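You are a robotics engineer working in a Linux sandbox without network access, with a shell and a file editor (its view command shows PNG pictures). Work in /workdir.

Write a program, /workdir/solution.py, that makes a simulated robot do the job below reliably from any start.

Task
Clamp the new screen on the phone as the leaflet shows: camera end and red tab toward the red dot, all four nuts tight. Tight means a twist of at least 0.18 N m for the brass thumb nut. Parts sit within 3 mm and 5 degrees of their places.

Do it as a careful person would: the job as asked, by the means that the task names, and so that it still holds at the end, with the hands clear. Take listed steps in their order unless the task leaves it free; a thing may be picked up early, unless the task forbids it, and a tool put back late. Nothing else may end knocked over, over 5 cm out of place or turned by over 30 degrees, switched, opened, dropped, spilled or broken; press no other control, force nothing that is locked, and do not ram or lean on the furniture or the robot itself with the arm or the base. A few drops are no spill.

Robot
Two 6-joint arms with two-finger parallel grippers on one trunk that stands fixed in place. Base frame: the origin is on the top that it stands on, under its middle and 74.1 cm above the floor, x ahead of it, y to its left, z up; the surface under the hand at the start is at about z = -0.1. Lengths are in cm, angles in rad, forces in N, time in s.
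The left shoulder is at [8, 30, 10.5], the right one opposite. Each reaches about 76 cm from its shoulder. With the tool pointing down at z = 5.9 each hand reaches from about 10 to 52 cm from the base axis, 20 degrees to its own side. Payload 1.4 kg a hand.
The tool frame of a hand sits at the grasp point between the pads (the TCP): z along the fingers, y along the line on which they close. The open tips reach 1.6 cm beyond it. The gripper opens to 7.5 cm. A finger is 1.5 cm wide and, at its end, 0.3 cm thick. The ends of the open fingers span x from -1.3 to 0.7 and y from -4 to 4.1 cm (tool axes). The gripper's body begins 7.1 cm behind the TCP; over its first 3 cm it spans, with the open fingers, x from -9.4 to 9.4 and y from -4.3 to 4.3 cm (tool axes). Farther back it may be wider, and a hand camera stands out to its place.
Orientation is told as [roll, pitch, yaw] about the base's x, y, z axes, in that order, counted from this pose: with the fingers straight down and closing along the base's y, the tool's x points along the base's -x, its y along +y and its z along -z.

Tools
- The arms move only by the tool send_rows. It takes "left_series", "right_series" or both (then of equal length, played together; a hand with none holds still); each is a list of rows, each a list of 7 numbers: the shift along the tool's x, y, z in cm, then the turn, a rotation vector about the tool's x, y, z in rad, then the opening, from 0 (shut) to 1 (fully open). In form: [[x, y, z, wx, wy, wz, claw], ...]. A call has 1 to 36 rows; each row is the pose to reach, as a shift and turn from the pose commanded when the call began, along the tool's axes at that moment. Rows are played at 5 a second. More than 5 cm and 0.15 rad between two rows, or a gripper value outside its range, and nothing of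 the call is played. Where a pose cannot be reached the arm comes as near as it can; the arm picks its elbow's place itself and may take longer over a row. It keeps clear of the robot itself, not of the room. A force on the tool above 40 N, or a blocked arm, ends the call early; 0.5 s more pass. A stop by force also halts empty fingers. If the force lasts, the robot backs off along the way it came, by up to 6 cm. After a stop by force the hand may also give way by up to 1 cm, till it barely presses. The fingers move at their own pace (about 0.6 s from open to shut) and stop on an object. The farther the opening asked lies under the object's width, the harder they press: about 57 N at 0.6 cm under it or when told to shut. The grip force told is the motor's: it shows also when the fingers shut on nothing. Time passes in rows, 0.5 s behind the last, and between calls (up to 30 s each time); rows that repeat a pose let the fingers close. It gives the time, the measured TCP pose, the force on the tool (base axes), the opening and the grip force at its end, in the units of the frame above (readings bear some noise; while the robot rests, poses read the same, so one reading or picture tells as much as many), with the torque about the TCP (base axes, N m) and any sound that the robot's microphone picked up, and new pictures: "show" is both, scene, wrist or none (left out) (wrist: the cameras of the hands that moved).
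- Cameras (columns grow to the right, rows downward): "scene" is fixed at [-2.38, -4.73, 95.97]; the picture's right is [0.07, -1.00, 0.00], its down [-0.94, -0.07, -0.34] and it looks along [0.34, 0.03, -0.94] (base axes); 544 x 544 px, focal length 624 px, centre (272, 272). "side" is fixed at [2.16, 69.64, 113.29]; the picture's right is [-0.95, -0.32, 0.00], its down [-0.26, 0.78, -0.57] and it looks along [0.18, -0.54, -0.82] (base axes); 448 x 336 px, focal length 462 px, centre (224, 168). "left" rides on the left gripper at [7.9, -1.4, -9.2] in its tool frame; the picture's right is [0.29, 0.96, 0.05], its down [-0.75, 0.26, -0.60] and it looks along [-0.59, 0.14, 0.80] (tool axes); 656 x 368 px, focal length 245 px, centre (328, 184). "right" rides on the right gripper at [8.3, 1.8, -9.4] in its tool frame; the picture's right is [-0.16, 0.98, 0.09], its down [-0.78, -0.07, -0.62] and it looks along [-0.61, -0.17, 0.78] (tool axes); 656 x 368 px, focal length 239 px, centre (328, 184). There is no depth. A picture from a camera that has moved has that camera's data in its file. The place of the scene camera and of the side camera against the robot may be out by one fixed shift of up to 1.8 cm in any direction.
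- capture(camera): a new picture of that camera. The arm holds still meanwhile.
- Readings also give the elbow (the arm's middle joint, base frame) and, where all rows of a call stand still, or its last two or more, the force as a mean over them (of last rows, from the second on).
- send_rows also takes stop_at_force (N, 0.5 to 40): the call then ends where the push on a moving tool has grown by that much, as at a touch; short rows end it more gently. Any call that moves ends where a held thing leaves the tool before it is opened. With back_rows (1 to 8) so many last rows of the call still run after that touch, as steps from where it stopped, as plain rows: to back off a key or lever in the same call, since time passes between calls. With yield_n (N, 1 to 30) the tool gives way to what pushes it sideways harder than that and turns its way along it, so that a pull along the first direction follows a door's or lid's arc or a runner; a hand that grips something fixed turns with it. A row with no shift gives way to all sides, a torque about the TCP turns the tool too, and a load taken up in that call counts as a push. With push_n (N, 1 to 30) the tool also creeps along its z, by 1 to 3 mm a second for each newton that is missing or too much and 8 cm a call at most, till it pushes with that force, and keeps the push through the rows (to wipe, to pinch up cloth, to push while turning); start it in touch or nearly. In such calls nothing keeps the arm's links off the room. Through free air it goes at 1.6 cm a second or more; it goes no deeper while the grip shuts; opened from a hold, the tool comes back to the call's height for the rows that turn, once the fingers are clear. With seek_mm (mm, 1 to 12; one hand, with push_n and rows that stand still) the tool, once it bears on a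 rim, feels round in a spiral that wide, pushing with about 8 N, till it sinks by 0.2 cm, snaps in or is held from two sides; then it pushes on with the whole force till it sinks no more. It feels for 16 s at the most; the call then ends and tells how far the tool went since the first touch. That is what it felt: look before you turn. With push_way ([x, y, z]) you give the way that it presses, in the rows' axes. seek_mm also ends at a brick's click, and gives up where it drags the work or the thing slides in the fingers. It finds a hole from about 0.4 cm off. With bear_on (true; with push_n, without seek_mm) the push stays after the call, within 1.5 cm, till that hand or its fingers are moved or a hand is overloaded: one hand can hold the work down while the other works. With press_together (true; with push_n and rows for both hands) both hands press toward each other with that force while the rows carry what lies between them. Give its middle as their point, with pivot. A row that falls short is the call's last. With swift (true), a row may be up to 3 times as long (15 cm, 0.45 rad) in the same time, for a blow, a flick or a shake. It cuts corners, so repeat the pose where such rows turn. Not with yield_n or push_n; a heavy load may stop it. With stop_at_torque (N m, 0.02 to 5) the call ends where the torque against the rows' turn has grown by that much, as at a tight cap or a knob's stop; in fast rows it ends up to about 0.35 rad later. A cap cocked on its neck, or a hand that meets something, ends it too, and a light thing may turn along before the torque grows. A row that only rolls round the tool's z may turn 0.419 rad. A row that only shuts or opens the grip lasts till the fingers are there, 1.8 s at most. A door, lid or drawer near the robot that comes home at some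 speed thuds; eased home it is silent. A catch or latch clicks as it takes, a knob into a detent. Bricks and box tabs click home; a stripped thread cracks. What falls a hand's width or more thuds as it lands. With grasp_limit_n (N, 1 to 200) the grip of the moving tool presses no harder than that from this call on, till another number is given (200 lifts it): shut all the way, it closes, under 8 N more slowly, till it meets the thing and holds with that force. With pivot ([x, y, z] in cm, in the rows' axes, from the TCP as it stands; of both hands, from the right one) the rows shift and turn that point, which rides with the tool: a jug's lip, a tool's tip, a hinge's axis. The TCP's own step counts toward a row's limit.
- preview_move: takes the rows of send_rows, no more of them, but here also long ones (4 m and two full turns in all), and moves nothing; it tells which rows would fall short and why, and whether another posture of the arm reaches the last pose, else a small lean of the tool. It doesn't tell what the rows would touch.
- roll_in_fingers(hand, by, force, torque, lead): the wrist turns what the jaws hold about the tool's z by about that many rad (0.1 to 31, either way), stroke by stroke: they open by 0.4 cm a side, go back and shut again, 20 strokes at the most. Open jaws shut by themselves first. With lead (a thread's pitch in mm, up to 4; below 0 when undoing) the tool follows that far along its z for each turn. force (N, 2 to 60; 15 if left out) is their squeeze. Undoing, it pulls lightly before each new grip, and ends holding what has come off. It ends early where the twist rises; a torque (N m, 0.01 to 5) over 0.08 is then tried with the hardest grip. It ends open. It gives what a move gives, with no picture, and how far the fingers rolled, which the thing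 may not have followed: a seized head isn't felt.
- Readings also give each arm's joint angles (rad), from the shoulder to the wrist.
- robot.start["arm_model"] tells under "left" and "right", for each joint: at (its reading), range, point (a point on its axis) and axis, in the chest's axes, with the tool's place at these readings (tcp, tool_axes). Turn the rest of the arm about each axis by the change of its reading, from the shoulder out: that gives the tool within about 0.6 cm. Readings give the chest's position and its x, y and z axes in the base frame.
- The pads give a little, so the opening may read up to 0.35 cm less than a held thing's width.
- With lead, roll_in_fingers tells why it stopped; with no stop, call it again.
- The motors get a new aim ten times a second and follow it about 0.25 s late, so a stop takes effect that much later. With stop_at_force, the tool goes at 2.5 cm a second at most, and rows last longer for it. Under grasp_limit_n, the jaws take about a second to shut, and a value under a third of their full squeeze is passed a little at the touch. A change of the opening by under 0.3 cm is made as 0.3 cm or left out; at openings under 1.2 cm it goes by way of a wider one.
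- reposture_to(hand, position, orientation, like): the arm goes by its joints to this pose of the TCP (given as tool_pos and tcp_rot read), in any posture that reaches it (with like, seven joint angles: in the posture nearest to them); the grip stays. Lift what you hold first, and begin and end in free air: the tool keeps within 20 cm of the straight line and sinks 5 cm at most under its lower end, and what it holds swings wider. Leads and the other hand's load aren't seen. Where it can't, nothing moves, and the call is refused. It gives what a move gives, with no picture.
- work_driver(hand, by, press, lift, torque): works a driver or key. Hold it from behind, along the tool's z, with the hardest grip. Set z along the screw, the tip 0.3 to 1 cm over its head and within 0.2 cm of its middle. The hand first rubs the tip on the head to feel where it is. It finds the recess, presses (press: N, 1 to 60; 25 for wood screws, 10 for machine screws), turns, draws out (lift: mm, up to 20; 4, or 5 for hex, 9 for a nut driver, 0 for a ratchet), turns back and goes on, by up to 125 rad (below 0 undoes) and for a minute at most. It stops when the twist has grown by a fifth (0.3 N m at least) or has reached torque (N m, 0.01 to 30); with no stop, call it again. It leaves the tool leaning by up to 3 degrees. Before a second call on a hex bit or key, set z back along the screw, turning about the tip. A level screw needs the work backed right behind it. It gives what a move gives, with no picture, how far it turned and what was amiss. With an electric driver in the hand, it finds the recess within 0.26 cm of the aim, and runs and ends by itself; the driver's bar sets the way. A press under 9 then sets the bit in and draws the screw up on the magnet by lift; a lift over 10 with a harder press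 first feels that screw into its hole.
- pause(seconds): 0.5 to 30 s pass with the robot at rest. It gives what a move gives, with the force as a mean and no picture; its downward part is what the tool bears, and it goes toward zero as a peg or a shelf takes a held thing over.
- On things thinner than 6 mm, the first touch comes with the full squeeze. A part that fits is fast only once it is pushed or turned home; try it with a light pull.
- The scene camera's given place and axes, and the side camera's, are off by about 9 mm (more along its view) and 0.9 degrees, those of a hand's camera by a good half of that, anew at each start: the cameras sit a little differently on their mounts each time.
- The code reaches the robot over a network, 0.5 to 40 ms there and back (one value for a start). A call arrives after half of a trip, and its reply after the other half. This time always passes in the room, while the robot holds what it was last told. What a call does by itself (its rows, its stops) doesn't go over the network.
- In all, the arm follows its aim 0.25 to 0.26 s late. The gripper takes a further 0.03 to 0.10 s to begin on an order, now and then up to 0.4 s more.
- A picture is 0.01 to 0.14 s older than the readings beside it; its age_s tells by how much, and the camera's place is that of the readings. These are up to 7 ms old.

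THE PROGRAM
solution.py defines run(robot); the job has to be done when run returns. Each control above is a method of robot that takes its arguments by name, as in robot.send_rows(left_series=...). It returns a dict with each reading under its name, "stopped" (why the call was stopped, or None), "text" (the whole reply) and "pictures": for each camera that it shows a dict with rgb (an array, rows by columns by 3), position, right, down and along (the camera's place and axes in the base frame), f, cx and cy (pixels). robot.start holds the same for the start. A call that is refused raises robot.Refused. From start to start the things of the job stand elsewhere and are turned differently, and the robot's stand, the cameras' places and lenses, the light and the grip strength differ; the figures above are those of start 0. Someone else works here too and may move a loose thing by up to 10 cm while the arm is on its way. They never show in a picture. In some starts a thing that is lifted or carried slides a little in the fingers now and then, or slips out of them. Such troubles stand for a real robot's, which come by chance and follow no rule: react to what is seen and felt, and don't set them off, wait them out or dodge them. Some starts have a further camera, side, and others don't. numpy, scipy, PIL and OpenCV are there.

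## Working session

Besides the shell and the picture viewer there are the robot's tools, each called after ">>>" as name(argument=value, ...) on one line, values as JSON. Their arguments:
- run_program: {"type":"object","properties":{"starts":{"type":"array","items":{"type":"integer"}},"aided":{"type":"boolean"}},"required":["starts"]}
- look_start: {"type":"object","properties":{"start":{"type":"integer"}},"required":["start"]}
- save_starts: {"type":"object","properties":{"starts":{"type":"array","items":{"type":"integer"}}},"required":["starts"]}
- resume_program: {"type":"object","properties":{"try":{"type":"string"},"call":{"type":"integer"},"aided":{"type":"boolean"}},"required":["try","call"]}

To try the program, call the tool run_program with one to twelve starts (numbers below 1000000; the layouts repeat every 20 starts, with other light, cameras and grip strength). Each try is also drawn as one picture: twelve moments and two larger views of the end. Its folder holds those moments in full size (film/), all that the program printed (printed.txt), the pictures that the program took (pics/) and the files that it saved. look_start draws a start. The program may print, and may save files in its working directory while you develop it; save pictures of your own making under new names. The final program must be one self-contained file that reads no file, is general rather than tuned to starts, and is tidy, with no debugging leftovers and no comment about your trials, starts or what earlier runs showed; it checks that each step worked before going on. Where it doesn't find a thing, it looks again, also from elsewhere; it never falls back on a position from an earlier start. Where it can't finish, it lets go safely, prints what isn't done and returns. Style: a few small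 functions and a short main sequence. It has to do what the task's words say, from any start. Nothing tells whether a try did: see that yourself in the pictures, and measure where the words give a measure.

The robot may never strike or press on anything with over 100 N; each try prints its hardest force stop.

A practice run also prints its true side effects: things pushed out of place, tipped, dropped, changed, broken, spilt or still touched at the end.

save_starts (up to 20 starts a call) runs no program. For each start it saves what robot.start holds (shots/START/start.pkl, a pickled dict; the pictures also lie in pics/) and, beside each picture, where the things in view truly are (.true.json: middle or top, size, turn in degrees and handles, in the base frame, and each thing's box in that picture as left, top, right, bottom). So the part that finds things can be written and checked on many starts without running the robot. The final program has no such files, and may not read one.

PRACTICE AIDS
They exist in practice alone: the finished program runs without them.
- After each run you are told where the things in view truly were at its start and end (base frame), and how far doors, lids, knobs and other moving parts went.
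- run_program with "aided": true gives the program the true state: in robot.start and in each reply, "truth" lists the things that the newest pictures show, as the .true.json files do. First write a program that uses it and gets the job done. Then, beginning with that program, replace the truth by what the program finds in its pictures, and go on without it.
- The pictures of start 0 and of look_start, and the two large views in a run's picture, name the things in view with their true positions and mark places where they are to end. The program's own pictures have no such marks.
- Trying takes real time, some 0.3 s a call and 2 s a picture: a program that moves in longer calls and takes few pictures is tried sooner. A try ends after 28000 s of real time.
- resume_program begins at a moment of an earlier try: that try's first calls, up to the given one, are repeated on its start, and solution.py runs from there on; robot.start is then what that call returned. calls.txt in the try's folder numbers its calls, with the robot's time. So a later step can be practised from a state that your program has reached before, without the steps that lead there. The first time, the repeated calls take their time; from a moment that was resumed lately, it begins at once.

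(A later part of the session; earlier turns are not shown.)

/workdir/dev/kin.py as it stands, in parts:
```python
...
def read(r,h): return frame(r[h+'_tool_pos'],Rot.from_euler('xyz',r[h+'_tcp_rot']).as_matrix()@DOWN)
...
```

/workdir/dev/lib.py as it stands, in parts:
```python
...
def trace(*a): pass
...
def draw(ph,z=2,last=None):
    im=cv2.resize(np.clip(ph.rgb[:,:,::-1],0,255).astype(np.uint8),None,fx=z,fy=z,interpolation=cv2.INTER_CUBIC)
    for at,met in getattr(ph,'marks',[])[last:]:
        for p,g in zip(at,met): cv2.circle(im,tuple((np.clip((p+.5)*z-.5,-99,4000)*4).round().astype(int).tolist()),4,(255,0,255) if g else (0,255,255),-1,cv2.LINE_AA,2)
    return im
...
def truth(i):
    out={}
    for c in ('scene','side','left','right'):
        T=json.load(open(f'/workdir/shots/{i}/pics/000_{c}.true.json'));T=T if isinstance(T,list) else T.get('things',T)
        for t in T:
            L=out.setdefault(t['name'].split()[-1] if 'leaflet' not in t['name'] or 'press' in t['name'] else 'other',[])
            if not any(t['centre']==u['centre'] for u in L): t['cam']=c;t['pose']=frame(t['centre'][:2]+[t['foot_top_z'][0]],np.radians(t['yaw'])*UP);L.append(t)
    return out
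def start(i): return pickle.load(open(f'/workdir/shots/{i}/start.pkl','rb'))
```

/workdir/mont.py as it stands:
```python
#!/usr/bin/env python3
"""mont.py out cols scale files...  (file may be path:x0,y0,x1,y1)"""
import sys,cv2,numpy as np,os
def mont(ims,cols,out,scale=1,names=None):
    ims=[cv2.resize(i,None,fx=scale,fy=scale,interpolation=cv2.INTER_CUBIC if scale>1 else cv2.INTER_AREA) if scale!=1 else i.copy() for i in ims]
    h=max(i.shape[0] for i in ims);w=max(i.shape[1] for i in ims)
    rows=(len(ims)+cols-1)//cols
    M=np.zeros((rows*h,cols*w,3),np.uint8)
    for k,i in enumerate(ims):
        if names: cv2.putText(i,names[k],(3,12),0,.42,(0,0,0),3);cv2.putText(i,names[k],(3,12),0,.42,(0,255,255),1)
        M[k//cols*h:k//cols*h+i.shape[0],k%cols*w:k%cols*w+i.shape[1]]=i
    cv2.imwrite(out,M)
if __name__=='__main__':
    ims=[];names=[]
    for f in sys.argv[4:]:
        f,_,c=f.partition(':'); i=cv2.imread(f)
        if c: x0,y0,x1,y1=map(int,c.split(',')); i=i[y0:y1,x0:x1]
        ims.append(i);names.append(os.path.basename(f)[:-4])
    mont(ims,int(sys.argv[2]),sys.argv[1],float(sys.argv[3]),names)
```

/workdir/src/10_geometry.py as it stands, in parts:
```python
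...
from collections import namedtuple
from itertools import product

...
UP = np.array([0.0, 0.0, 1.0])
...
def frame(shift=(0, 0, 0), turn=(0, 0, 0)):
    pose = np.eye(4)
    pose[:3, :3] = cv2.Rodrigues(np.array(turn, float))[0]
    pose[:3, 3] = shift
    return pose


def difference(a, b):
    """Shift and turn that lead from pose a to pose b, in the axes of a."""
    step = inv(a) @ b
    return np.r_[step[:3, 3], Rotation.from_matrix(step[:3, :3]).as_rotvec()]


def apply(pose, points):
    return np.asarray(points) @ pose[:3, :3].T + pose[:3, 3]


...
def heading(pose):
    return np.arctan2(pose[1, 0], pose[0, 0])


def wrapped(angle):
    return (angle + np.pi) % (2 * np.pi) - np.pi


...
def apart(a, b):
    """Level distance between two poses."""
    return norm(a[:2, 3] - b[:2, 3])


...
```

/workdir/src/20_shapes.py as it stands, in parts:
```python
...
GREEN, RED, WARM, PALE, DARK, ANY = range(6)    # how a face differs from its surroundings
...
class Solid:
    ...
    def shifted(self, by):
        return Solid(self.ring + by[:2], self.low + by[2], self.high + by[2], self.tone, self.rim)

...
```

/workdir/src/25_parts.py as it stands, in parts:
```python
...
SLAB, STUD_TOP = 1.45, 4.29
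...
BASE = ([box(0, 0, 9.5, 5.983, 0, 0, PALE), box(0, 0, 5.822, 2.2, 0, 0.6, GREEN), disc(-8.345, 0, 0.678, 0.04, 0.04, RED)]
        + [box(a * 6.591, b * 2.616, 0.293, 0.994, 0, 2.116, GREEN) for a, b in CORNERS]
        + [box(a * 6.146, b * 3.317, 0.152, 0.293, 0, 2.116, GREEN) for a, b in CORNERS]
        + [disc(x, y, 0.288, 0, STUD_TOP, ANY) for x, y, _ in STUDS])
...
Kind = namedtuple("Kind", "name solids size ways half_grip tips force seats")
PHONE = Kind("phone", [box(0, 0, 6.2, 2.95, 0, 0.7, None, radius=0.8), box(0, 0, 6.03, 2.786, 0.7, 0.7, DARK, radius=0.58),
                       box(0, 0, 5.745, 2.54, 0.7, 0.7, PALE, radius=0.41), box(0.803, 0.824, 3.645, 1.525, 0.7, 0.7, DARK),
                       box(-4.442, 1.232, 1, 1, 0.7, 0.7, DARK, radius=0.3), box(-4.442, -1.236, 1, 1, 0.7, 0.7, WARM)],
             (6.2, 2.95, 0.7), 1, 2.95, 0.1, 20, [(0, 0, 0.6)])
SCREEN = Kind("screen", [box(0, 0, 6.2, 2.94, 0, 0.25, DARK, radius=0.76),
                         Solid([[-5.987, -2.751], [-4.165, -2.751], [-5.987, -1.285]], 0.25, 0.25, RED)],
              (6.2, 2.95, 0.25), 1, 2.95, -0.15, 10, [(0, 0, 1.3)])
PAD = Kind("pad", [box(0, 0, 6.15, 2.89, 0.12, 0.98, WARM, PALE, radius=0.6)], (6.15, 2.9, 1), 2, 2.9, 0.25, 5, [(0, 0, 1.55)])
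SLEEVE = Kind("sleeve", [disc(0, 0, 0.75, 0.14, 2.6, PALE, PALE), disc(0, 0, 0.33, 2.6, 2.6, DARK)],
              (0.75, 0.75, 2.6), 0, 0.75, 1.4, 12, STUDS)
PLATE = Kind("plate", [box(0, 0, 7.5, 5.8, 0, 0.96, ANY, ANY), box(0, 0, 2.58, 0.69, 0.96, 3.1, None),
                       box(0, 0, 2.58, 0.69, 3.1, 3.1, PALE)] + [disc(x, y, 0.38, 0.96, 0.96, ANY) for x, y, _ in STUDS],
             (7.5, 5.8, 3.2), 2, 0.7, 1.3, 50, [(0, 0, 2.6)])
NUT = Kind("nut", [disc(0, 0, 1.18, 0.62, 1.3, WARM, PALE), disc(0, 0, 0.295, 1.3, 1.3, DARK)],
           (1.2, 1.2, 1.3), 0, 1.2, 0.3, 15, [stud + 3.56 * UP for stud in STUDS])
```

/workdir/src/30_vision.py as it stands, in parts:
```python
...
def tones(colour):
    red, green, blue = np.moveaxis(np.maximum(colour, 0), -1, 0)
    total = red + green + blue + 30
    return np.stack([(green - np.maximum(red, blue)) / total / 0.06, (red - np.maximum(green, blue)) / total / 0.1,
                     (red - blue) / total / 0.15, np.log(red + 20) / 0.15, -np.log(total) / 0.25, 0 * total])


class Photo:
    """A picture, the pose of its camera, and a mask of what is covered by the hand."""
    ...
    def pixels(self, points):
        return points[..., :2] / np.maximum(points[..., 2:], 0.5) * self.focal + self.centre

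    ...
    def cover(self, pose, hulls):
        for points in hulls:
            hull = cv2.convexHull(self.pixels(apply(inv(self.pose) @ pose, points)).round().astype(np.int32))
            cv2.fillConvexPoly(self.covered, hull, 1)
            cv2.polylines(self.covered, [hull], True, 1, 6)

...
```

View /workdir/v/a.png

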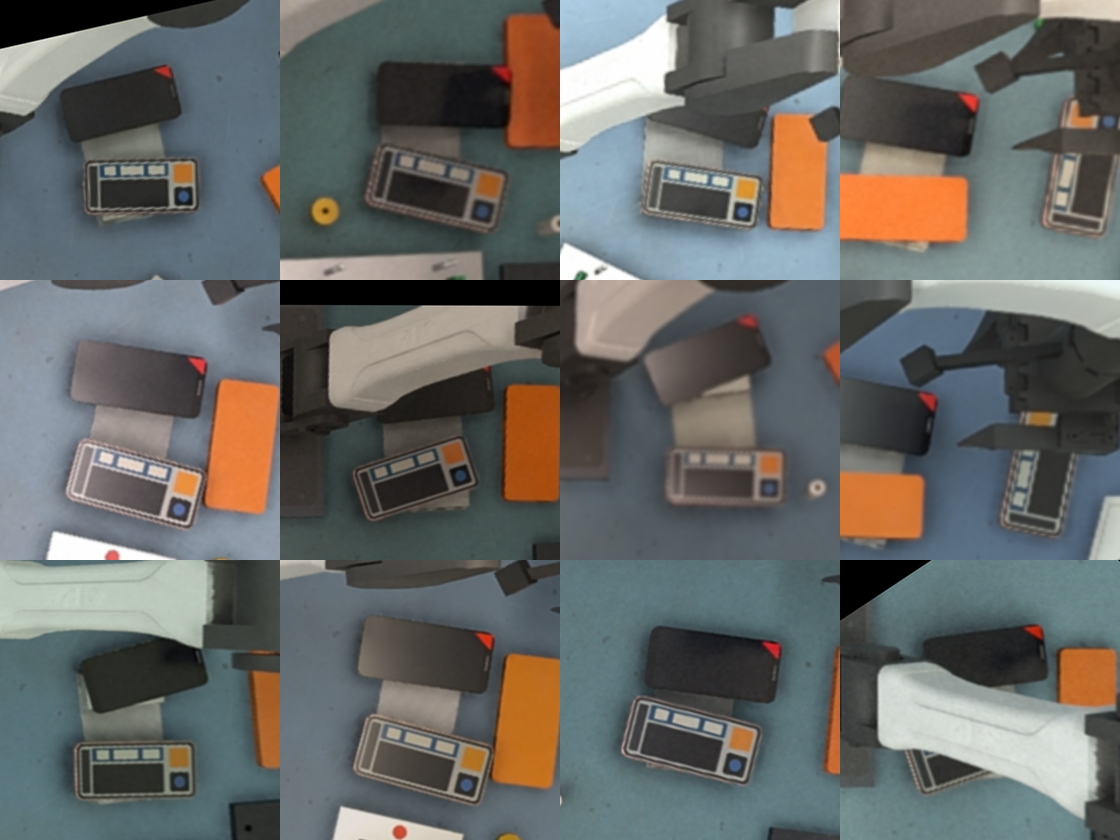

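```bash
cd /workdir && cat > src/35_finder.py <<'EOF'
# ---------------------------------------------------------------- looking for things

def probes(solid):
    """Rows of point, outward step and tone round the top of a solid."""
    girth = np.ptp(solid.ring, axis=0).min()
    some = np.linspace(0, len(solid.marks), 4 + int(min(20, 6 * girth)), endpoint=False).astype(int)
    return np.array([[*solid.marks[k] + solid.high * UP, *solid.out[solid.side[k]] * (0.18 + 0.04 * girth), solid.tone]
                     for k in some])


def sweep(photo, signs, yaws, middle, span, scale):
    """Level poses round a middle where the picture shows every group of probes, with their scores, the best first."""
    step = 0.25 if len(yaws) > 1 else 0.12
    size, rim = int(2 * span / step / scale), int((norm(np.vstack(signs)[:, :2], axis=1).max() + 2) / step)
    grid = np.dstack([*np.mgrid[-rim:size + rim, -rim:size + rim] - size / 2, np.zeros((size + 2 * rim,) * 2)]) * step

    @cache
    def layer(height, tone):
        at = photo.pixels(apply(inv(photo.pose), middle + (grid + height * UP) * scale)).astype(np.float32)
        shown = np.where(photo.covered, np.nan, photo.tones[min(int(tone), DARK)])
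        return cv2.remap(shown, at, None, cv2.INTER_LINEAR, borderValue=np.nan)

    def contrast(row, turn):
        ends = (apply(turn, [row[:3] - row[3:6], row[:3] + row[3:6]]) / step + rim + 0.5).astype(int)
        inner, outer = (layer(row[2], row[6])[i:i + size, j:j + size] for i, j, _ in ends)
        return cv2.patchNaNs(np.clip(abs(inner - outer) if row[6] == ANY else inner - outer, -1, 1), 0.1)

    scores = np.ones((len(yaws), size, size), np.float32)
    for (score, yaw), rows in product(zip(scores, yaws), signs):
        score *= np.maximum(sum(contrast(row, frame(turn=yaw * UP)) for row in rows) / len(rows), 0)
    best, found = scores.max(0) ** (1 / len(signs)), []
    for _ in range(8):
        i, j = np.unravel_index(cv2.blur(best, (3, 3)).argmax(), best.shape)
        found.append((best[i, j], frame(middle + grid[i + rim, j + rim] * scale, yaws[scores[:, i, j].argmax()] * UP)))
        cv2.circle(best, (int(j), int(i)), int(2 / step), 0, -1)
    return found


EOF
sed -i 's/^from itertools import product/from functools import cache\nfrom itertools import product/' src/10_geometry.py
cat > dev/f1.py <<'EOF'
exec(open('/workdir/dev/lib.py').read())
import time
BK=Kind('base',[s.shifted(SLAB*UP) for s in BASE[:3]],(9.5,6,5.7),1,0,0,0,0)
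PH=PHONE._replace(solids=PHONE.solids[3:])
LS=[np.array([[x,-9.3,0,0,-.5,0,PALE] for x in range(-18,19,2)]+[[a*20.2,-9.3*(1-t),25.5*t,a*1.2,0,0,PALE] for a in(-1,1) for t in (.1,.2,.3,.4,.5)])]
for i in range(int(sys.argv[1]),int(sys.argv[2])):
    S=start(i);T=truth(i);ph=Photo(S['pictures']['scene']);sc=T['base'][0]['size'][0]/19;line=f'{i:2d} ';t0=time.time()
    F=sweep(ph,LS,np.arange(-2.3,-.8,.03),np.array([55,0,-.4]),35,1);LF=F[0]
    ph.cover(LF[1],[np.array([[a*21.5,y,z] for a in(-1,1) for y,z in((-9.3,0),(9.3,0),(0,27))])])
    for kind in (BK,PH,SCREEN,PAD,PLATE,SLEEVE,NUT):
        yaws=np.arange(0,2*np.pi/kind.ways,np.pi/36) if kind.ways else [0]
        F=sweep(ph,[probes(s) for s in kind.solids[:3] if s.tone is not None],yaws,np.array([35,0,1 if kind in(PH,SCREEN) else -.4]),48,1 if kind is BK else sc)
        tr=T.get(kind.name,[])
        if kind is BK:
            off=(tr[0]['pose']-F[0][1])[:3,3]*[1,1,0];ph.pose=frame(off)@ph.pose;line+=f'L{LF[0]:.2f}{difference(T["leaflet"][0]["pose"],frame(off)@LF[1])[[0,1,5]].round(2)} {F[0][0]:.2f}/{F[1][0]:.2f}';continue
        ok=[any(apart(P,t['pose'])<2.5 and (not kind.ways or abs(wrapped((heading(P)-heading(t['pose']))*kind.ways))<.4) for t in tr) for s,P in F]
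        line+=f' |{kind.name[:2]} '+' '.join([f'{100*s:.0f}' for (s,P),o in zip(F,ok) if o][0 if kind.ways else 2:len(kind.seats)])+f' x{100*max([s for (s,P),o in zip(F,ok) if not o]):.0f}'
    print(line,f'{time.time()-t0:.0f}s',flush=True)
EOF
python3 --version; (python3 dev/f1.py 0 20 > v/o1.txt 2>&1 & python3 dev/f1.py 20 40 > v/o2.txt 2>&1; wait; cat v/o1.txt v/o2.txt)
```

```text
Python 3.13.15
 0 L0.88[0.63 0.73 0.  ] 0.76/0.42 |ph 93 x46 |sc 96 x47 |pa 100 x44 |pl 100 x68 |sl 100 100 x68 |nu 100 99 x69 2s
 1 L0.86[0.43 0.12 0.01] 0.95/0.43 |ph 90 x51 |sc 76 x53 |pa 73 x65 |pl 90 x66 |sl 100 100 x70 |nu 100 99 x68 2s
Traceback (most recent call last):
  File "/workdir/dev/f1.py", line 15, in <module>
    off=(tr[0]['pose']-F[0][1])[:3,3]*[1,1,0];ph.pose=frame(off)@ph.pose;line+=f'L{LF[0]:.2f}{difference(T["leaflet"][0]["pose"],frame(off)@LF[1])[[0,1,5]].round(2)} {F[0][0]:.2f}/{F[1][0]:.2f}';continue
                                                                                                         ~^^^^^^^^^^^
KeyError: 'leaflet'
20 L0.89[ 0.82  0.43 -0.03] 0.76/0.44 |ph 94 x45 |sc 89 x53 |pa 100 x56 |pl 100 x69 |sl 100 100 x70 |nu 100 100 x63 2s
21 L0.90[0.62 1.1  0.01] 0.93/0.37 |ph 94 x50 |sc 77 x55 |pa 83 x48 |pl 88 x72 |sl 100 100 x60 |nu 100 47 x59 2s
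Traceback (most recent call last):
  File "/workdir/dev/f1.py", line 15, in <module>
    off=(tr[0]['pose']-F[0][1])[:3,3]*[1,1,0];ph.pose=frame(off)@ph.pose;line+=f'L{LF[0]:.2f}{difference(T["leaflet"][0]["pose"],frame(off)@LF[1])[[0,1,5]].round(2)} {F[0][0]:.2f}/{F[1][0]:.2f}';continue
                                                                                                         ~^^^^^^^^^^^
KeyError: 'leaflet'
```

```bash
cd /workdir && python3 - <<'EOF'
import re
s=open('dev/f1.py').read()
s=s.replace('T["leaflet"][0]["pose"]','T.get("leaflet",[dict(pose=np.eye(4))])[0]["pose"]')
open('dev/f1.py','w').write(s)
EOF
(python3 dev/f1.py 0 20 > v/o1.txt 2>&1 & python3 dev/f1.py 20 40 > v/o2.txt 2>&1; wait; cat v/o1.txt v/o2.txt)
```

```text
 0 L0.88[0.63 0.73 0.  ] 0.76/0.42 |ph 93 x46 |sc 96 x47 |pa 100 x44 |pl 100 x68 |sl 100 100 x68 |nu 100 99 x69 2s
 1 L0.86[0.43 0.12 0.01] 0.95/0.43 |ph 90 x51 |sc 76 x53 |pa 73 x65 |pl 90 x66 |sl 100 100 x70 |nu 100 99 x68 2s
 2 L0.96[63.25  8.9  -1.67] 0.84/0.40 |ph 97 x42 |sc  x56 |pa 84 x57 |pl 100 x74 |sl 100 100 x60 |nu 100 100 x57 2s
 3 L1.00[64.5   1.05 -1.61] 0.80/0.46 |ph 95 x38 |sc 85 x49 |pa 94 x56 |pl 96 x71 |sl 100 100 x66 |nu 100 100 x59 2s
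 4 L0.99[57.55  5.45 -1.64] 0.68/0.44 |ph 96 x45 |sc  x50 |pa 91 x61 |pl 100 x70 |sl 100 100 x65 |nu 100 100 x61 2s
 5 L0.86[-1.74  0.24 -0.02] 0.97/0.47 |ph 87 x41 |sc 89 x51 |pa 100 x58 |pl 99 x65 |sl 100 100 x67 |nu 100 100 x65 2s
 6 L1.00[62.2  -0.1  -1.82] 0.80/0.40 |ph 51 x42 |sc 87 x53 |pa 100 x60 |pl 95 x63 |sl 100 100 x78 |nu 99 64 x65 2s
 7 L1.00[65.5   6.95 -1.67] 0.91/0.45 |ph 92 x45 |sc 83 x56 |pa 90 x54 |pl 99 x69 |sl 100 100 x70 |nu 100 95 x65 2s
 8 L1.00[62.45 -2.05 -1.49] 0.80/0.47 |ph 93 x39 |sc 100 x53 |pa 100 x53 |pl 100 x63 |sl 100 100 x62 |nu 99 x68 2s
 9 L0.80[2.42 0.56 0.02] 0.79/0.39 |ph 100 x41 |sc 43 x55 |pa 89 x54 |pl 89 x70 |sl 100 100 x65 |nu 100 75 x54 2s
10 L0.96[ 58.5  -10.1   -1.76] 0.90/0.39 |ph 92 x39 |sc 77 x51 |pa 100 x55 |pl 98 x59 |sl 100 100 x95 |nu 100 89 x66 2s
11 L1.00[ 62.75 -10.    -1.7 ] 0.95/0.35 |ph 93 x44 |sc 88 x53 |pa 100 x55 |pl 99 x58 |sl 100 100 x70 |nu 100 100 x70 2s
12 L1.00[62.1   3.3  -1.58] 0.99/0.45 |ph 97 x50 |sc 96 x47 |pa 96 x56 |pl 100 x72 |sl 100 100 x65 |nu 100 100 x63 2s
13 L1.00[ 0.47  0.97 -0.02] 0.80/0.42 |ph 97 x42 |sc 50 x59 |pa 100 x55 |pl 97 x64 |sl 100 100 x70 |nu 100 100 x55 2s
14 L1.00[65.65  6.7  -1.49] 0.82/0.48 |ph 93 x43 |sc 89 x50 |pa 96 x67 |pl 100 x60 |sl 100 100 x69 |nu 100 100 x63 2s
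15 L1.00[ 1.29  0.24 -0.01] 0.83/0.43 |ph 90 x39 |sc 47 x45 |pa 100 x59 |pl 98 x60 |sl 97 96 x72 |nu 98 95 x62 2s
16 L1.00[ 0.08  0.29 -0.01] 0.93/0.41 |ph 95 x45 |sc 84 x52 |pa 100 x57 |pl 99 x69 |sl 100 100 x72 |nu 100 100 x66 2s
17 L1.00[62.2   4.15 -1.43] 1.00/0.36 |ph 86 x45 |sc 97 x55 |pa 100 x58 |pl 100 x64 |sl 100 100 x66 |nu 100 100 x71 2s
18 L0.97[ 1.72  1.53 -0.02] 0.85/0.35 |ph 97 x49 |sc 79 x65 |pa 67 x49 |pl 100 x66 |sl 100 98 x61 |nu 100 89 x62 2s
19 L1.00[ 0.38  0.32 -0.02] 1.00/0.52 |ph 94 x41 |sc 67 x54 |pa 100 x59 |pl 96 x69 |sl 100 100 x64 |nu 100 100 x58 2s
20 L0.89[ 0.82  0.43 -0.03] 0.76/0.44 |ph 94 x45 |sc 89 x53 |pa 100 x56 |pl 100 x69 |sl 100 100 x70 |nu 100 100 x63 2s
21 L0.90[0.62 1.1  0.01] 0.93/0.37 |ph 94 x50 |sc 77 x55 |pa 83 x48 |pl 88 x72 |sl 100 100 x60 |nu 100 47 x59 2s
22 L1.00[62.5   7.9  -1.67] 0.90/0.37 |ph 93 x45 |sc 74 x52 |pa 87 x58 |pl 100 x65 |sl 100 100 x63 |nu 100 100 x64 2s
23 L1.00[65.25  0.8  -1.61] 0.74/0.48 |ph 96 x40 |sc 84 x56 |pa 87 x65 |pl 100 x67 |sl 100 100 x54 |nu 100 88 x59 2s
24 L0.99[58.3   6.2  -1.61] 0.78/0.42 |ph 96 x41 |sc 97 x52 |pa 98 x57 |pl 100 x76 |sl 100 100 x67 |nu 100 100 x54 2s
25 L0.94[-0.47  1.52 -0.02] 1.00/0.54 |ph 99 x40 |sc 76 x53 |pa 99 x58 |pl 100 x67 |sl 100 100 x64 |nu 100 100 x66 2s
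26 L1.00[61.45 -0.85 -1.82] 0.78/0.41 |ph 52 x45 |sc 66 x49 |pa 100 x60 |pl 90 x61 |sl 100 100 x72 |nu 100 100 x62 2s
27 L1.00[66.5   7.95 -1.67] 0.91/0.37 |ph 97 x44 |sc 92 x60 |pa 78 x47 |pl 100 x69 |sl 100 100 x69 |nu 100 100 x61 2s
28 L1.00[62.95 -1.3  -1.49] 0.89/0.44 |ph 98 x43 |sc  x54 |pa 79 x43 |pl 98 x67 |sl 100 100 x64 |nu 94 x69 2s
29 L0.72[ 1.23 -0.21  0.02] 0.87/0.36 |ph 97 x39 |sc  x43 |pa 91 x55 |pl 87 x68 |sl 100 100 x85 |nu 100 82 x51 2s
30 L0.88[ 58.5  -10.1   -1.76] 0.89/0.42 |ph 95 x33 |sc 69 x49 |pa 100 x57 |pl 99 x64 |sl 100 100 x87 |nu 100 100 x70 2s
31 L1.00[ 62.25 -11.    -1.7 ] 0.93/0.33 |ph 95 x38 |sc 90 x48 |pa 100 x55 |pl 100 x61 |sl 100 100 x69 |nu 100 100 x72 2s
32 L1.00[62.1   3.55 -1.58] 0.99/0.46 |ph 94 x60 |sc 72 x45 |pa 92 x59 |pl 100 x70 |sl 100 100 x63 |nu 100 100 x63 2s
33 L0.71[17.07  1.81  0.01] 0.85/0.36 |ph  x44 |sc 86 x58 |pa 50 x52 |pl 70 x63 |sl 97 94 x75 |nu 92 90 x72 2s
34 L0.97[65.15  7.45 -1.46] 0.83/0.46 |ph 97 x44 |sc 95 x58 |pa 86 x68 |pl 98 x68 |sl 100 100 x66 |nu 100 100 x63 2s
35 L1.00[ 0.76  0.06 -0.01] 0.72/0.43 |ph 92 x43 |sc 89 x56 |pa 100 x54 |pl 99 x65 |sl 100 100 x70 |nu 100 74 x66 2s
36 L1.00[ 0.6   0.5  -0.04] 0.99/0.44 |ph 96 x45 |sc 79 x54 |pa 90 x55 |pl 98 x70 |sl 100 100 x73 |nu 100 100 x61 2s
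37 L1.00[62.45  2.9  -1.46] 0.99/0.40 |ph 88 x38 |sc 96 x53 |pa 100 x55 |pl 100 x68 |sl 100 100 x66 |nu 100 99 x71 2s
38 L1.00[ 1.37  0.56 -0.02] 0.93/0.36 |ph 98 x49 |sc 80 x62 |pa 60 x48 |pl 100 x71 |sl 100 100 x69 |nu 100 83 x67 2s
39 L1.00[ 0.86  0.85 -0.02] 0.95/0.43 |ph 97 x35 |sc  x48 |pa 100 x57 |pl 99 x67 |sl 100 100 x68 |nu 100 100 x66 2s
```

```bash
cd /workdir && cat > dev/f3.py <<'EOF'
exec(open('/workdir/dev/lib.py').read())
ims=[]
for i in (10,29,30,33,8,28):
    S=start(i);T=truth(i);ph=Photo(S['pictures']['scene']);sc=T['base'][0]['size'][0]/19
    im=draw(ph,1)
    for kind,col in((SLEEVE,(0,0,255)),(NUT,(0,255,0))):
      for s,P in sweep(ph,[probes(s) for s in kind.solids],[0],np.array([35,0,-.4]),48,sc):
        if s>.75: cv2.circle(im,tuple(ph.pixels(apply(inv(ph.pose),P[:3,3]+kind.size[2]*UP)).astype(int).tolist()),13,col,1)
    ims.append(im)
cv2.imwrite('v/a.png',np.vstack([np.hstack(ims[k:k+3]) for k in (0,3)]))
import collections
N=collections.Counter()
for i in range(20):
    for n,L in truth(i).items():
        if n not in('base','phone','screen','pad','plate','sleeve','nut','leaflet'):
            for t in L:
                if abs(t['centre'][1])<62: print(i,t['name'],t['centre'],t['size'])
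print(start(0)['arm_model']['right'])
EOF
python3 dev/f3.py
```

```text
1 green button [28.9, 49.4, -0.1] [1.3, 1.3, 0.9]
1 charge gauge [23.1, 53.3, 0.8] [2.5, 1.4, 1.5]
2 corner guard [30.7, 51.7, 0.2] [1.6, 1.6, 2.0]
2 charge gauge [36.3, 54.1, 0.5] [2.5, 1.3, 1.5]
2 torch block [40.4, 55.8, -0.1] [1.4, 1.3, 1.5]
3 green button [37.0, 45.4, 0.2] [1.3, 1.3, 0.9]
3 torch block [44.3, 45.2, 0.5] [1.5, 1.4, 1.5]
3 charge gauge [32.1, 45.9, 1.1] [2.5, 1.4, 1.5]
4 green button [35.7, 45.5, -0.3] [1.4, 1.4, 1.0]
4 torch block [36.4, 50.6, 0.0] [1.5, 1.4, 1.6]
4 corner guard [24.1, 47.4, 0.2] [1.6, 1.6, 2.1]
5 charge gauge [20.2, 46.8, 0.7] [2.6, 1.4, 1.6]
5 lamp lens [38.1, 56.4, -0.1] [7.5, 3.9, 1.1]
6 green button [47.2, 39.6, -0.2] [1.3, 1.3, 1.0]
6 charge gauge [39.3, 44.7, 0.7] [2.6, 1.4, 1.6]
6 torch block [47.7, 45.0, 0.2] [1.5, 1.4, 1.7]
7 charge gauge [36.9, 46.0, 0.8] [2.6, 1.4, 1.6]
7 corner guard [32.5, 44.9, 0.5] [1.6, 1.6, 2.1]
7 green button [49.6, 44.1, -0.1] [1.4, 1.4, 1.0]
8 green button [37.2, 33.7, 0.3] [1.4, 1.4, 1.0]
8 torch block [37.7, 39.2, 0.6] [1.5, 1.4, 1.7]
8 charge gauge [26.2, 37.7, 1.2] [2.6, 1.4, 1.5]
9 green button [22.1, 59.8, 0.3] [1.4, 1.4, 1.0]
9 charge gauge [17.1, 57.7, 1.1] [2.5, 1.3, 1.5]
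10 charge gauge [35.1, 36.7, 1.4] [2.6, 1.4, 1.6]
10 green button [48.7, 34.6, 0.4] [1.3, 1.3, 0.9]
10 corner guard [29.6, 34.4, 1.0] [1.5, 1.5, 2.0]
11 charge gauge [34.8, 34.8, 0.6] [2.8, 1.5, 1.7]
11 green button [48.2, 32.1, -0.4] [1.4, 1.4, 1.0]
11 red fuse [35.4, 40.7, 0.6] [2.1, 0.6, 1.8]
12 green button [37.1, 41.1, 0.2] [1.3, 1.3, 0.9]
12 charge gauge [29.7, 45.9, 1.1] [2.6, 1.4, 1.6]
12 torch block [40.2, 51.0, 0.5] [1.6, 1.5, 1.6]
13 green button [32.4, 52.8, -0.3] [1.3, 1.3, 0.9]
13 lamp lens [39.7, 61.5, -0.2] [7.1, 3.7, 1.0]
14 green button [35.6, 45.7, -0.2] [1.3, 1.3, 1.0]
14 torch block [34.7, 53.3, 0.1] [1.5, 1.4, 1.6]
14 lamp lens [45.9, 55.7, -0.2] [7.2, 3.8, 1.0]
15 green button [32.5, 47.9, -0.2] [1.4, 1.4, 1.0]
15 charge gauge [19.4, 45.4, 0.7] [2.6, 1.4, 1.5]
16 green button [31.0, 47.3, -0.3] [1.3, 1.3, 0.9]
16 charge gauge [25.3, 47.9, 0.7] [2.7, 1.5, 1.6]
17 green button [35.1, 33.6, -0.4] [1.3, 1.3, 1.0]
17 charge gauge [25.5, 39.4, 0.5] [2.6, 1.4, 1.6]
17 torch block [32.0, 48.5, -0.1] [1.6, 1.5, 1.7]
18 green button [41.0, 52.0, 0.4] [1.3, 1.3, 0.9]
18 lamp lens [45.0, 61.5, 0.5] [7.1, 3.7, 1.0]
19 green button [34.4, 45.0, 0.2] [1.4, 1.4, 1.0]
19 torch block [37.3, 53.1, 0.4] [1.5, 1.4, 1.5]
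{'at': [0.01257, 0.45396, 0.0, 1.28701, 1.42105, 1.55579, 0.0199], 'range': [[-2.58309, 3.01942], [-1.53589, 2.05949], [0.0, 0.0], [0.03491, 3.05433], [-1.53589, 1.53589], [0.03491, 3.10669], [-2.05949, 2.05949]], 'point': [[6.0, -30.0, -4.09], [8.0, -29.97, 0.0], [8.0, -29.97, 0.0], [19.58, -29.83, 23.73], [44.74, -29.51, 25.49], [48.53, -29.47, 18.01], [44.51, -29.47, 14.56]], 'axis': [[0.0, 0.0, 1.0], [-0.0125, 0.9999, 0.0], [0.0, 0.0, 0.0], [-0.0125, 0.9999, 0.0], [-0.0125, 0.9999, 0.0], [-0.9997, -0.0125, 0.0205], [-0.0207, 0.0147, -0.9997]], 'slides': [False, False, False, False, False, False, False], 'tcp': [39.84, -29.24, 1.56], 'tool_axes': [[-0.9998, 0.0075, 0.0208], [0.0078, 0.9999, 0.0145], [-0.0207, 0.0147, -0.9997]]}
```

View /workdir/v/a.png

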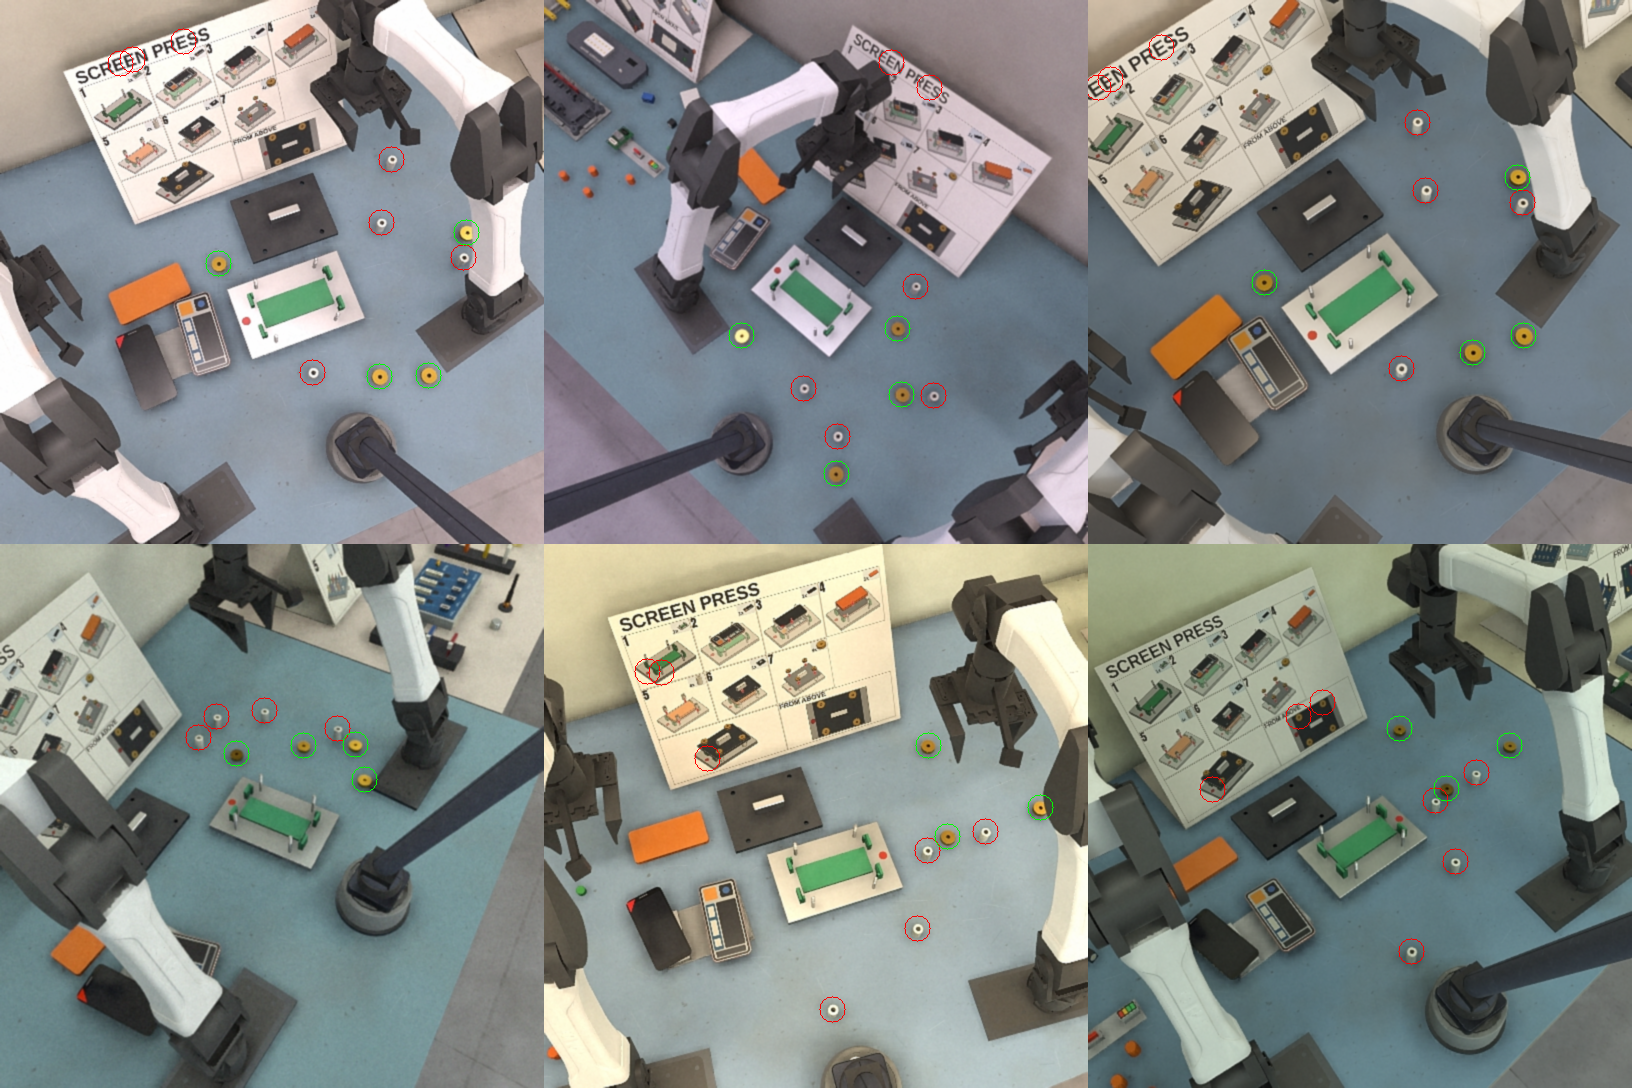

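```bash
cd /workdir
grep -n "place(" dev/e[5-9].py | head; cat dev/e12.py; grep -h "preview" dev/e*.py | head -5; ls runs | tail -30 | tr '\n' ' '
```

```text
dev/e6.py:12:                r=k.place(arm,kind,S,entry,.6 if kind is SLEEVE else .25 if kind is PAD else -.1,kind is not NUT)
dev/e8.py:2:    k=Kit(robot);L,R=k.arms;sv=k.sv;arm=R;kind=NUT._replace(tips=-.2,force=25)
dev/e9.py:2:    k=Kit(robot);L,R=k.arms;sv=k.sv;arm=R;kind=NUT._replace(tips=.1,force=30)
def run(robot):
    arm,B,s=restore(robot,'017_start11',217)
    C=frame(arm.pose()[:3,3]);tell=teller(arm,C);tell('go')
    y=heading(arm.pose()@FINGERS_DOWN);T=lambda a,dz:tool_at(C[:3,3]+dz*UP,y-a)
    for a in (-.3,0,.4,.8,1.2,1.6,2.2,3): arm.move(T(a,-.35));tell(f'turn {a}')
    arm.creep(T(3,.5));tell('pull')
    arm.creep(T(3,-.3));tell('press');arm.creep(T(3,-.3));tell('press')
    arm.grip(0,5,5);tell('light')
    for a in (2,1,0,1,2,3): arm.move(T(a,-.35));tell(f'turn {a}')
    arm.grip(0,25,5);arm.creep(T(3,.5));tell('pull')
    def preview(*Ps):
        return robot.preview_move(right_series=[[*difference(o,P).tolist(),.5] for P in Ps])
                rep=preview(tool_at([26,-30,8],b+tw,lean),P@frame([0,0,-3]),P);t=rep['text']
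008_start13 008_start4 009_start0 009_start24 010_start24 010_start5 011_start16 011_start4 012_start13 012_start34 013_start20 013_start4 014_start13 014_start14 015_start13 015_start4 016_start0 016_start11 016_start8 017_start0 017_start11 017_start8 018_start0 019_start0 020_start0 021_start0 022_start0 023_start0 024_start0 025_start11 
```

```bash
cd /workdir && ./mont.py v/a.png 3 2.5 shots/0/pics/000_side.png:0,60,230,300 shots/8/pics/000_scene.png:340,20,544,260 shots/28/pics/000_scene.png:250,0,480,240
```

```text
(no output)
```

View /workdir/v/a.png

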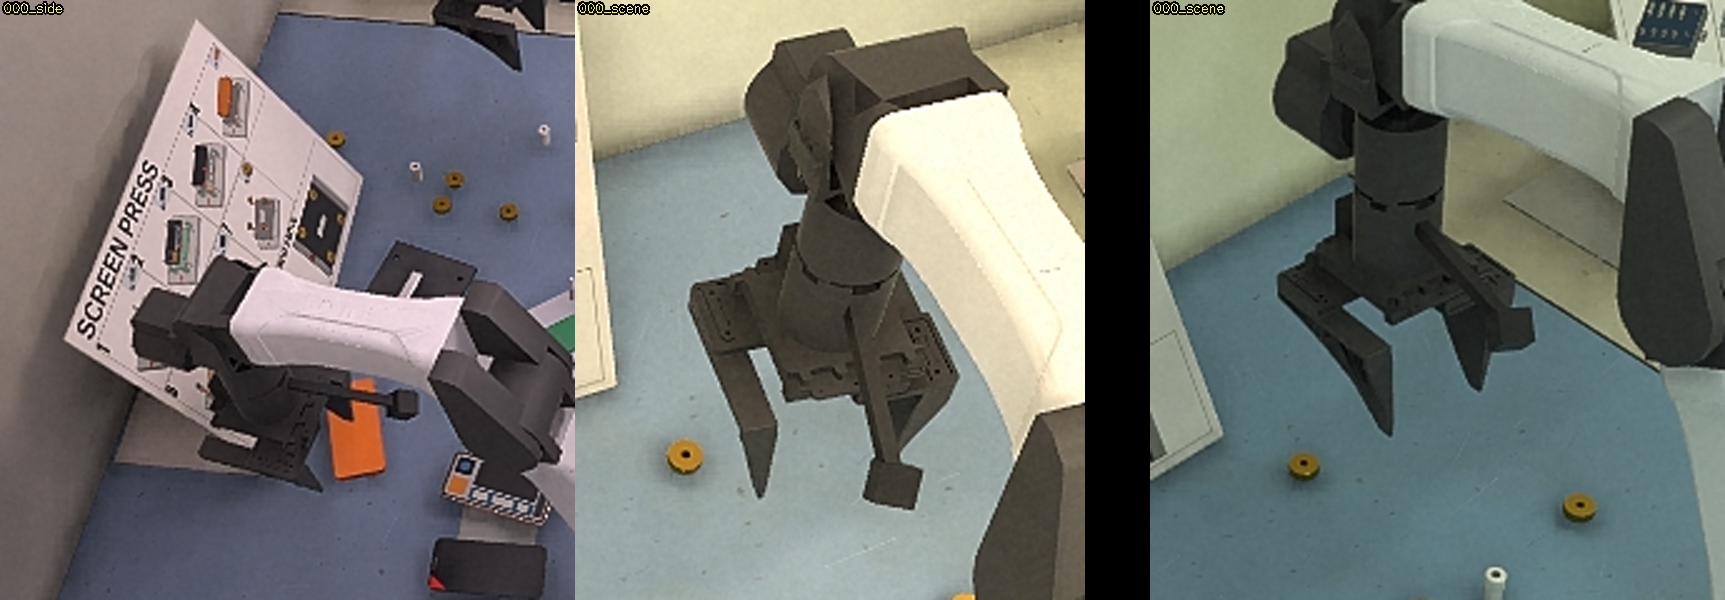

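```bash
cd /workdir && python3 - <<'EOF'
import glob,re,collections,numpy as np
D=collections.defaultdict(list)
for f in sorted(glob.glob('runs/01[2-7]*/trace.txt')):
    cur='survey'
    for l in open(f):
        m=re.match(r'\[\d+ \d+s\] (\w+) (\d\.\d+) (\d+)',l)
        if not m: continue
        n=m[1]
        if n in('phone','screen','pad','sleeve','plate','nut'): cur=n;D[n,'see'].append((float(m[2]),int(m[3])))
        elif n in('base','held'): D[cur,n].append((float(m[2]),int(m[3])))
for k in sorted(D):
    a=np.array(D[k]);print(k,len(a),np.percentile(a[:,0],[0,10,50,90]).round(2),np.percentile(a[:,1],[0,10,50]))
EOF
grep -h "width" runs/01[2-7]*/trace.txt | awk '{printf "%s/%s ", $4,$5}' | fold -w 200 | head -8
```

```text
('nut', 'base') 26 [0.72 0.74 0.89 0.91] [208.  348.  433.5]
('nut', 'held') 32 [0.13 0.2  0.66 0.78] [ 9.  13.1 31.5]
('nut', 'see') 12 [0.7  0.71 0.76 0.87] [52.  52.1 56.5]
('pad', 'base') 3 [0.73 0.74 0.76 0.8 ] [262.  262.2 263. ]
('pad', 'held') 4 [0.67 0.68 0.72 0.86] [83.  84.8 90. ]
('pad', 'see') 2 [0.98 0.98 0.98 0.98] [154. 154. 154.]
('phone', 'base') 6 [0.78 0.78 0.84 0.93] [190.  203.  254.5]
('phone', 'held') 8 [0.95 0.95 0.99 0.99] [339.  342.5 345. ]
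('phone', 'see') 4 [0.98 0.99 0.99 0.99] [365.  367.4 373.5]
('plate', 'held') 17 [0.72 0.76 0.84 0.88] [150.  151.2 163. ]
('plate', 'see') 6 [0.92 0.93 0.95 0.96] [181.  184.5 193.5]
('screen', 'base') 3 [0.76 0.76 0.77 0.77] [252.  253.2 258. ]
('screen', 'held') 5 [0.7  0.74 0.83 0.94] [82.  84.8 90. ]
('screen', 'see') 4 [0.78 0.78 0.8  0.82] [126.  126.9 129. ]
('sleeve', 'base') 76 [0.58 0.68 0.82 0.93] [326.  366.  518.5]
('sleeve', 'held') 94 [0.32 0.41 0.55 0.74] [15. 19. 26.]
('sleeve', 'see') 48 [0.76 0.88 0.95 0.97] [75.  81.7 85. ]
('survey', 'base') 51 [0.75 0.84 0.9  0.94] [442. 539. 571.]
5.42/5.465 5.42/5.465 5.47/5.496 5.43/5.496 5.17/5.403 1.25/1.397 1.33/1.397 1.29/1.397 1.33/1.397 2.26/2.261 2.29/2.312 2.26/2.261 2.13/2.236 1.22/1.389 1.26/1.389 1.22/1.389 1.29/1.389 1.49/1.587 1.
33/1.437 1.33/1.437 1.29/1.437 1.22/1.389 1.26/1.389 1.26/1.389 1.29/1.389 1.26/1.297 2.07/2.223 1.5/1.587 1.42/1.587 1.41/1.587 1.44/1.587 1.46/1.481 2.54/2.539 1.33/1.437 1.33/1.437 1.29/1.437 1.33/
1.437 1.29/1.341 
```

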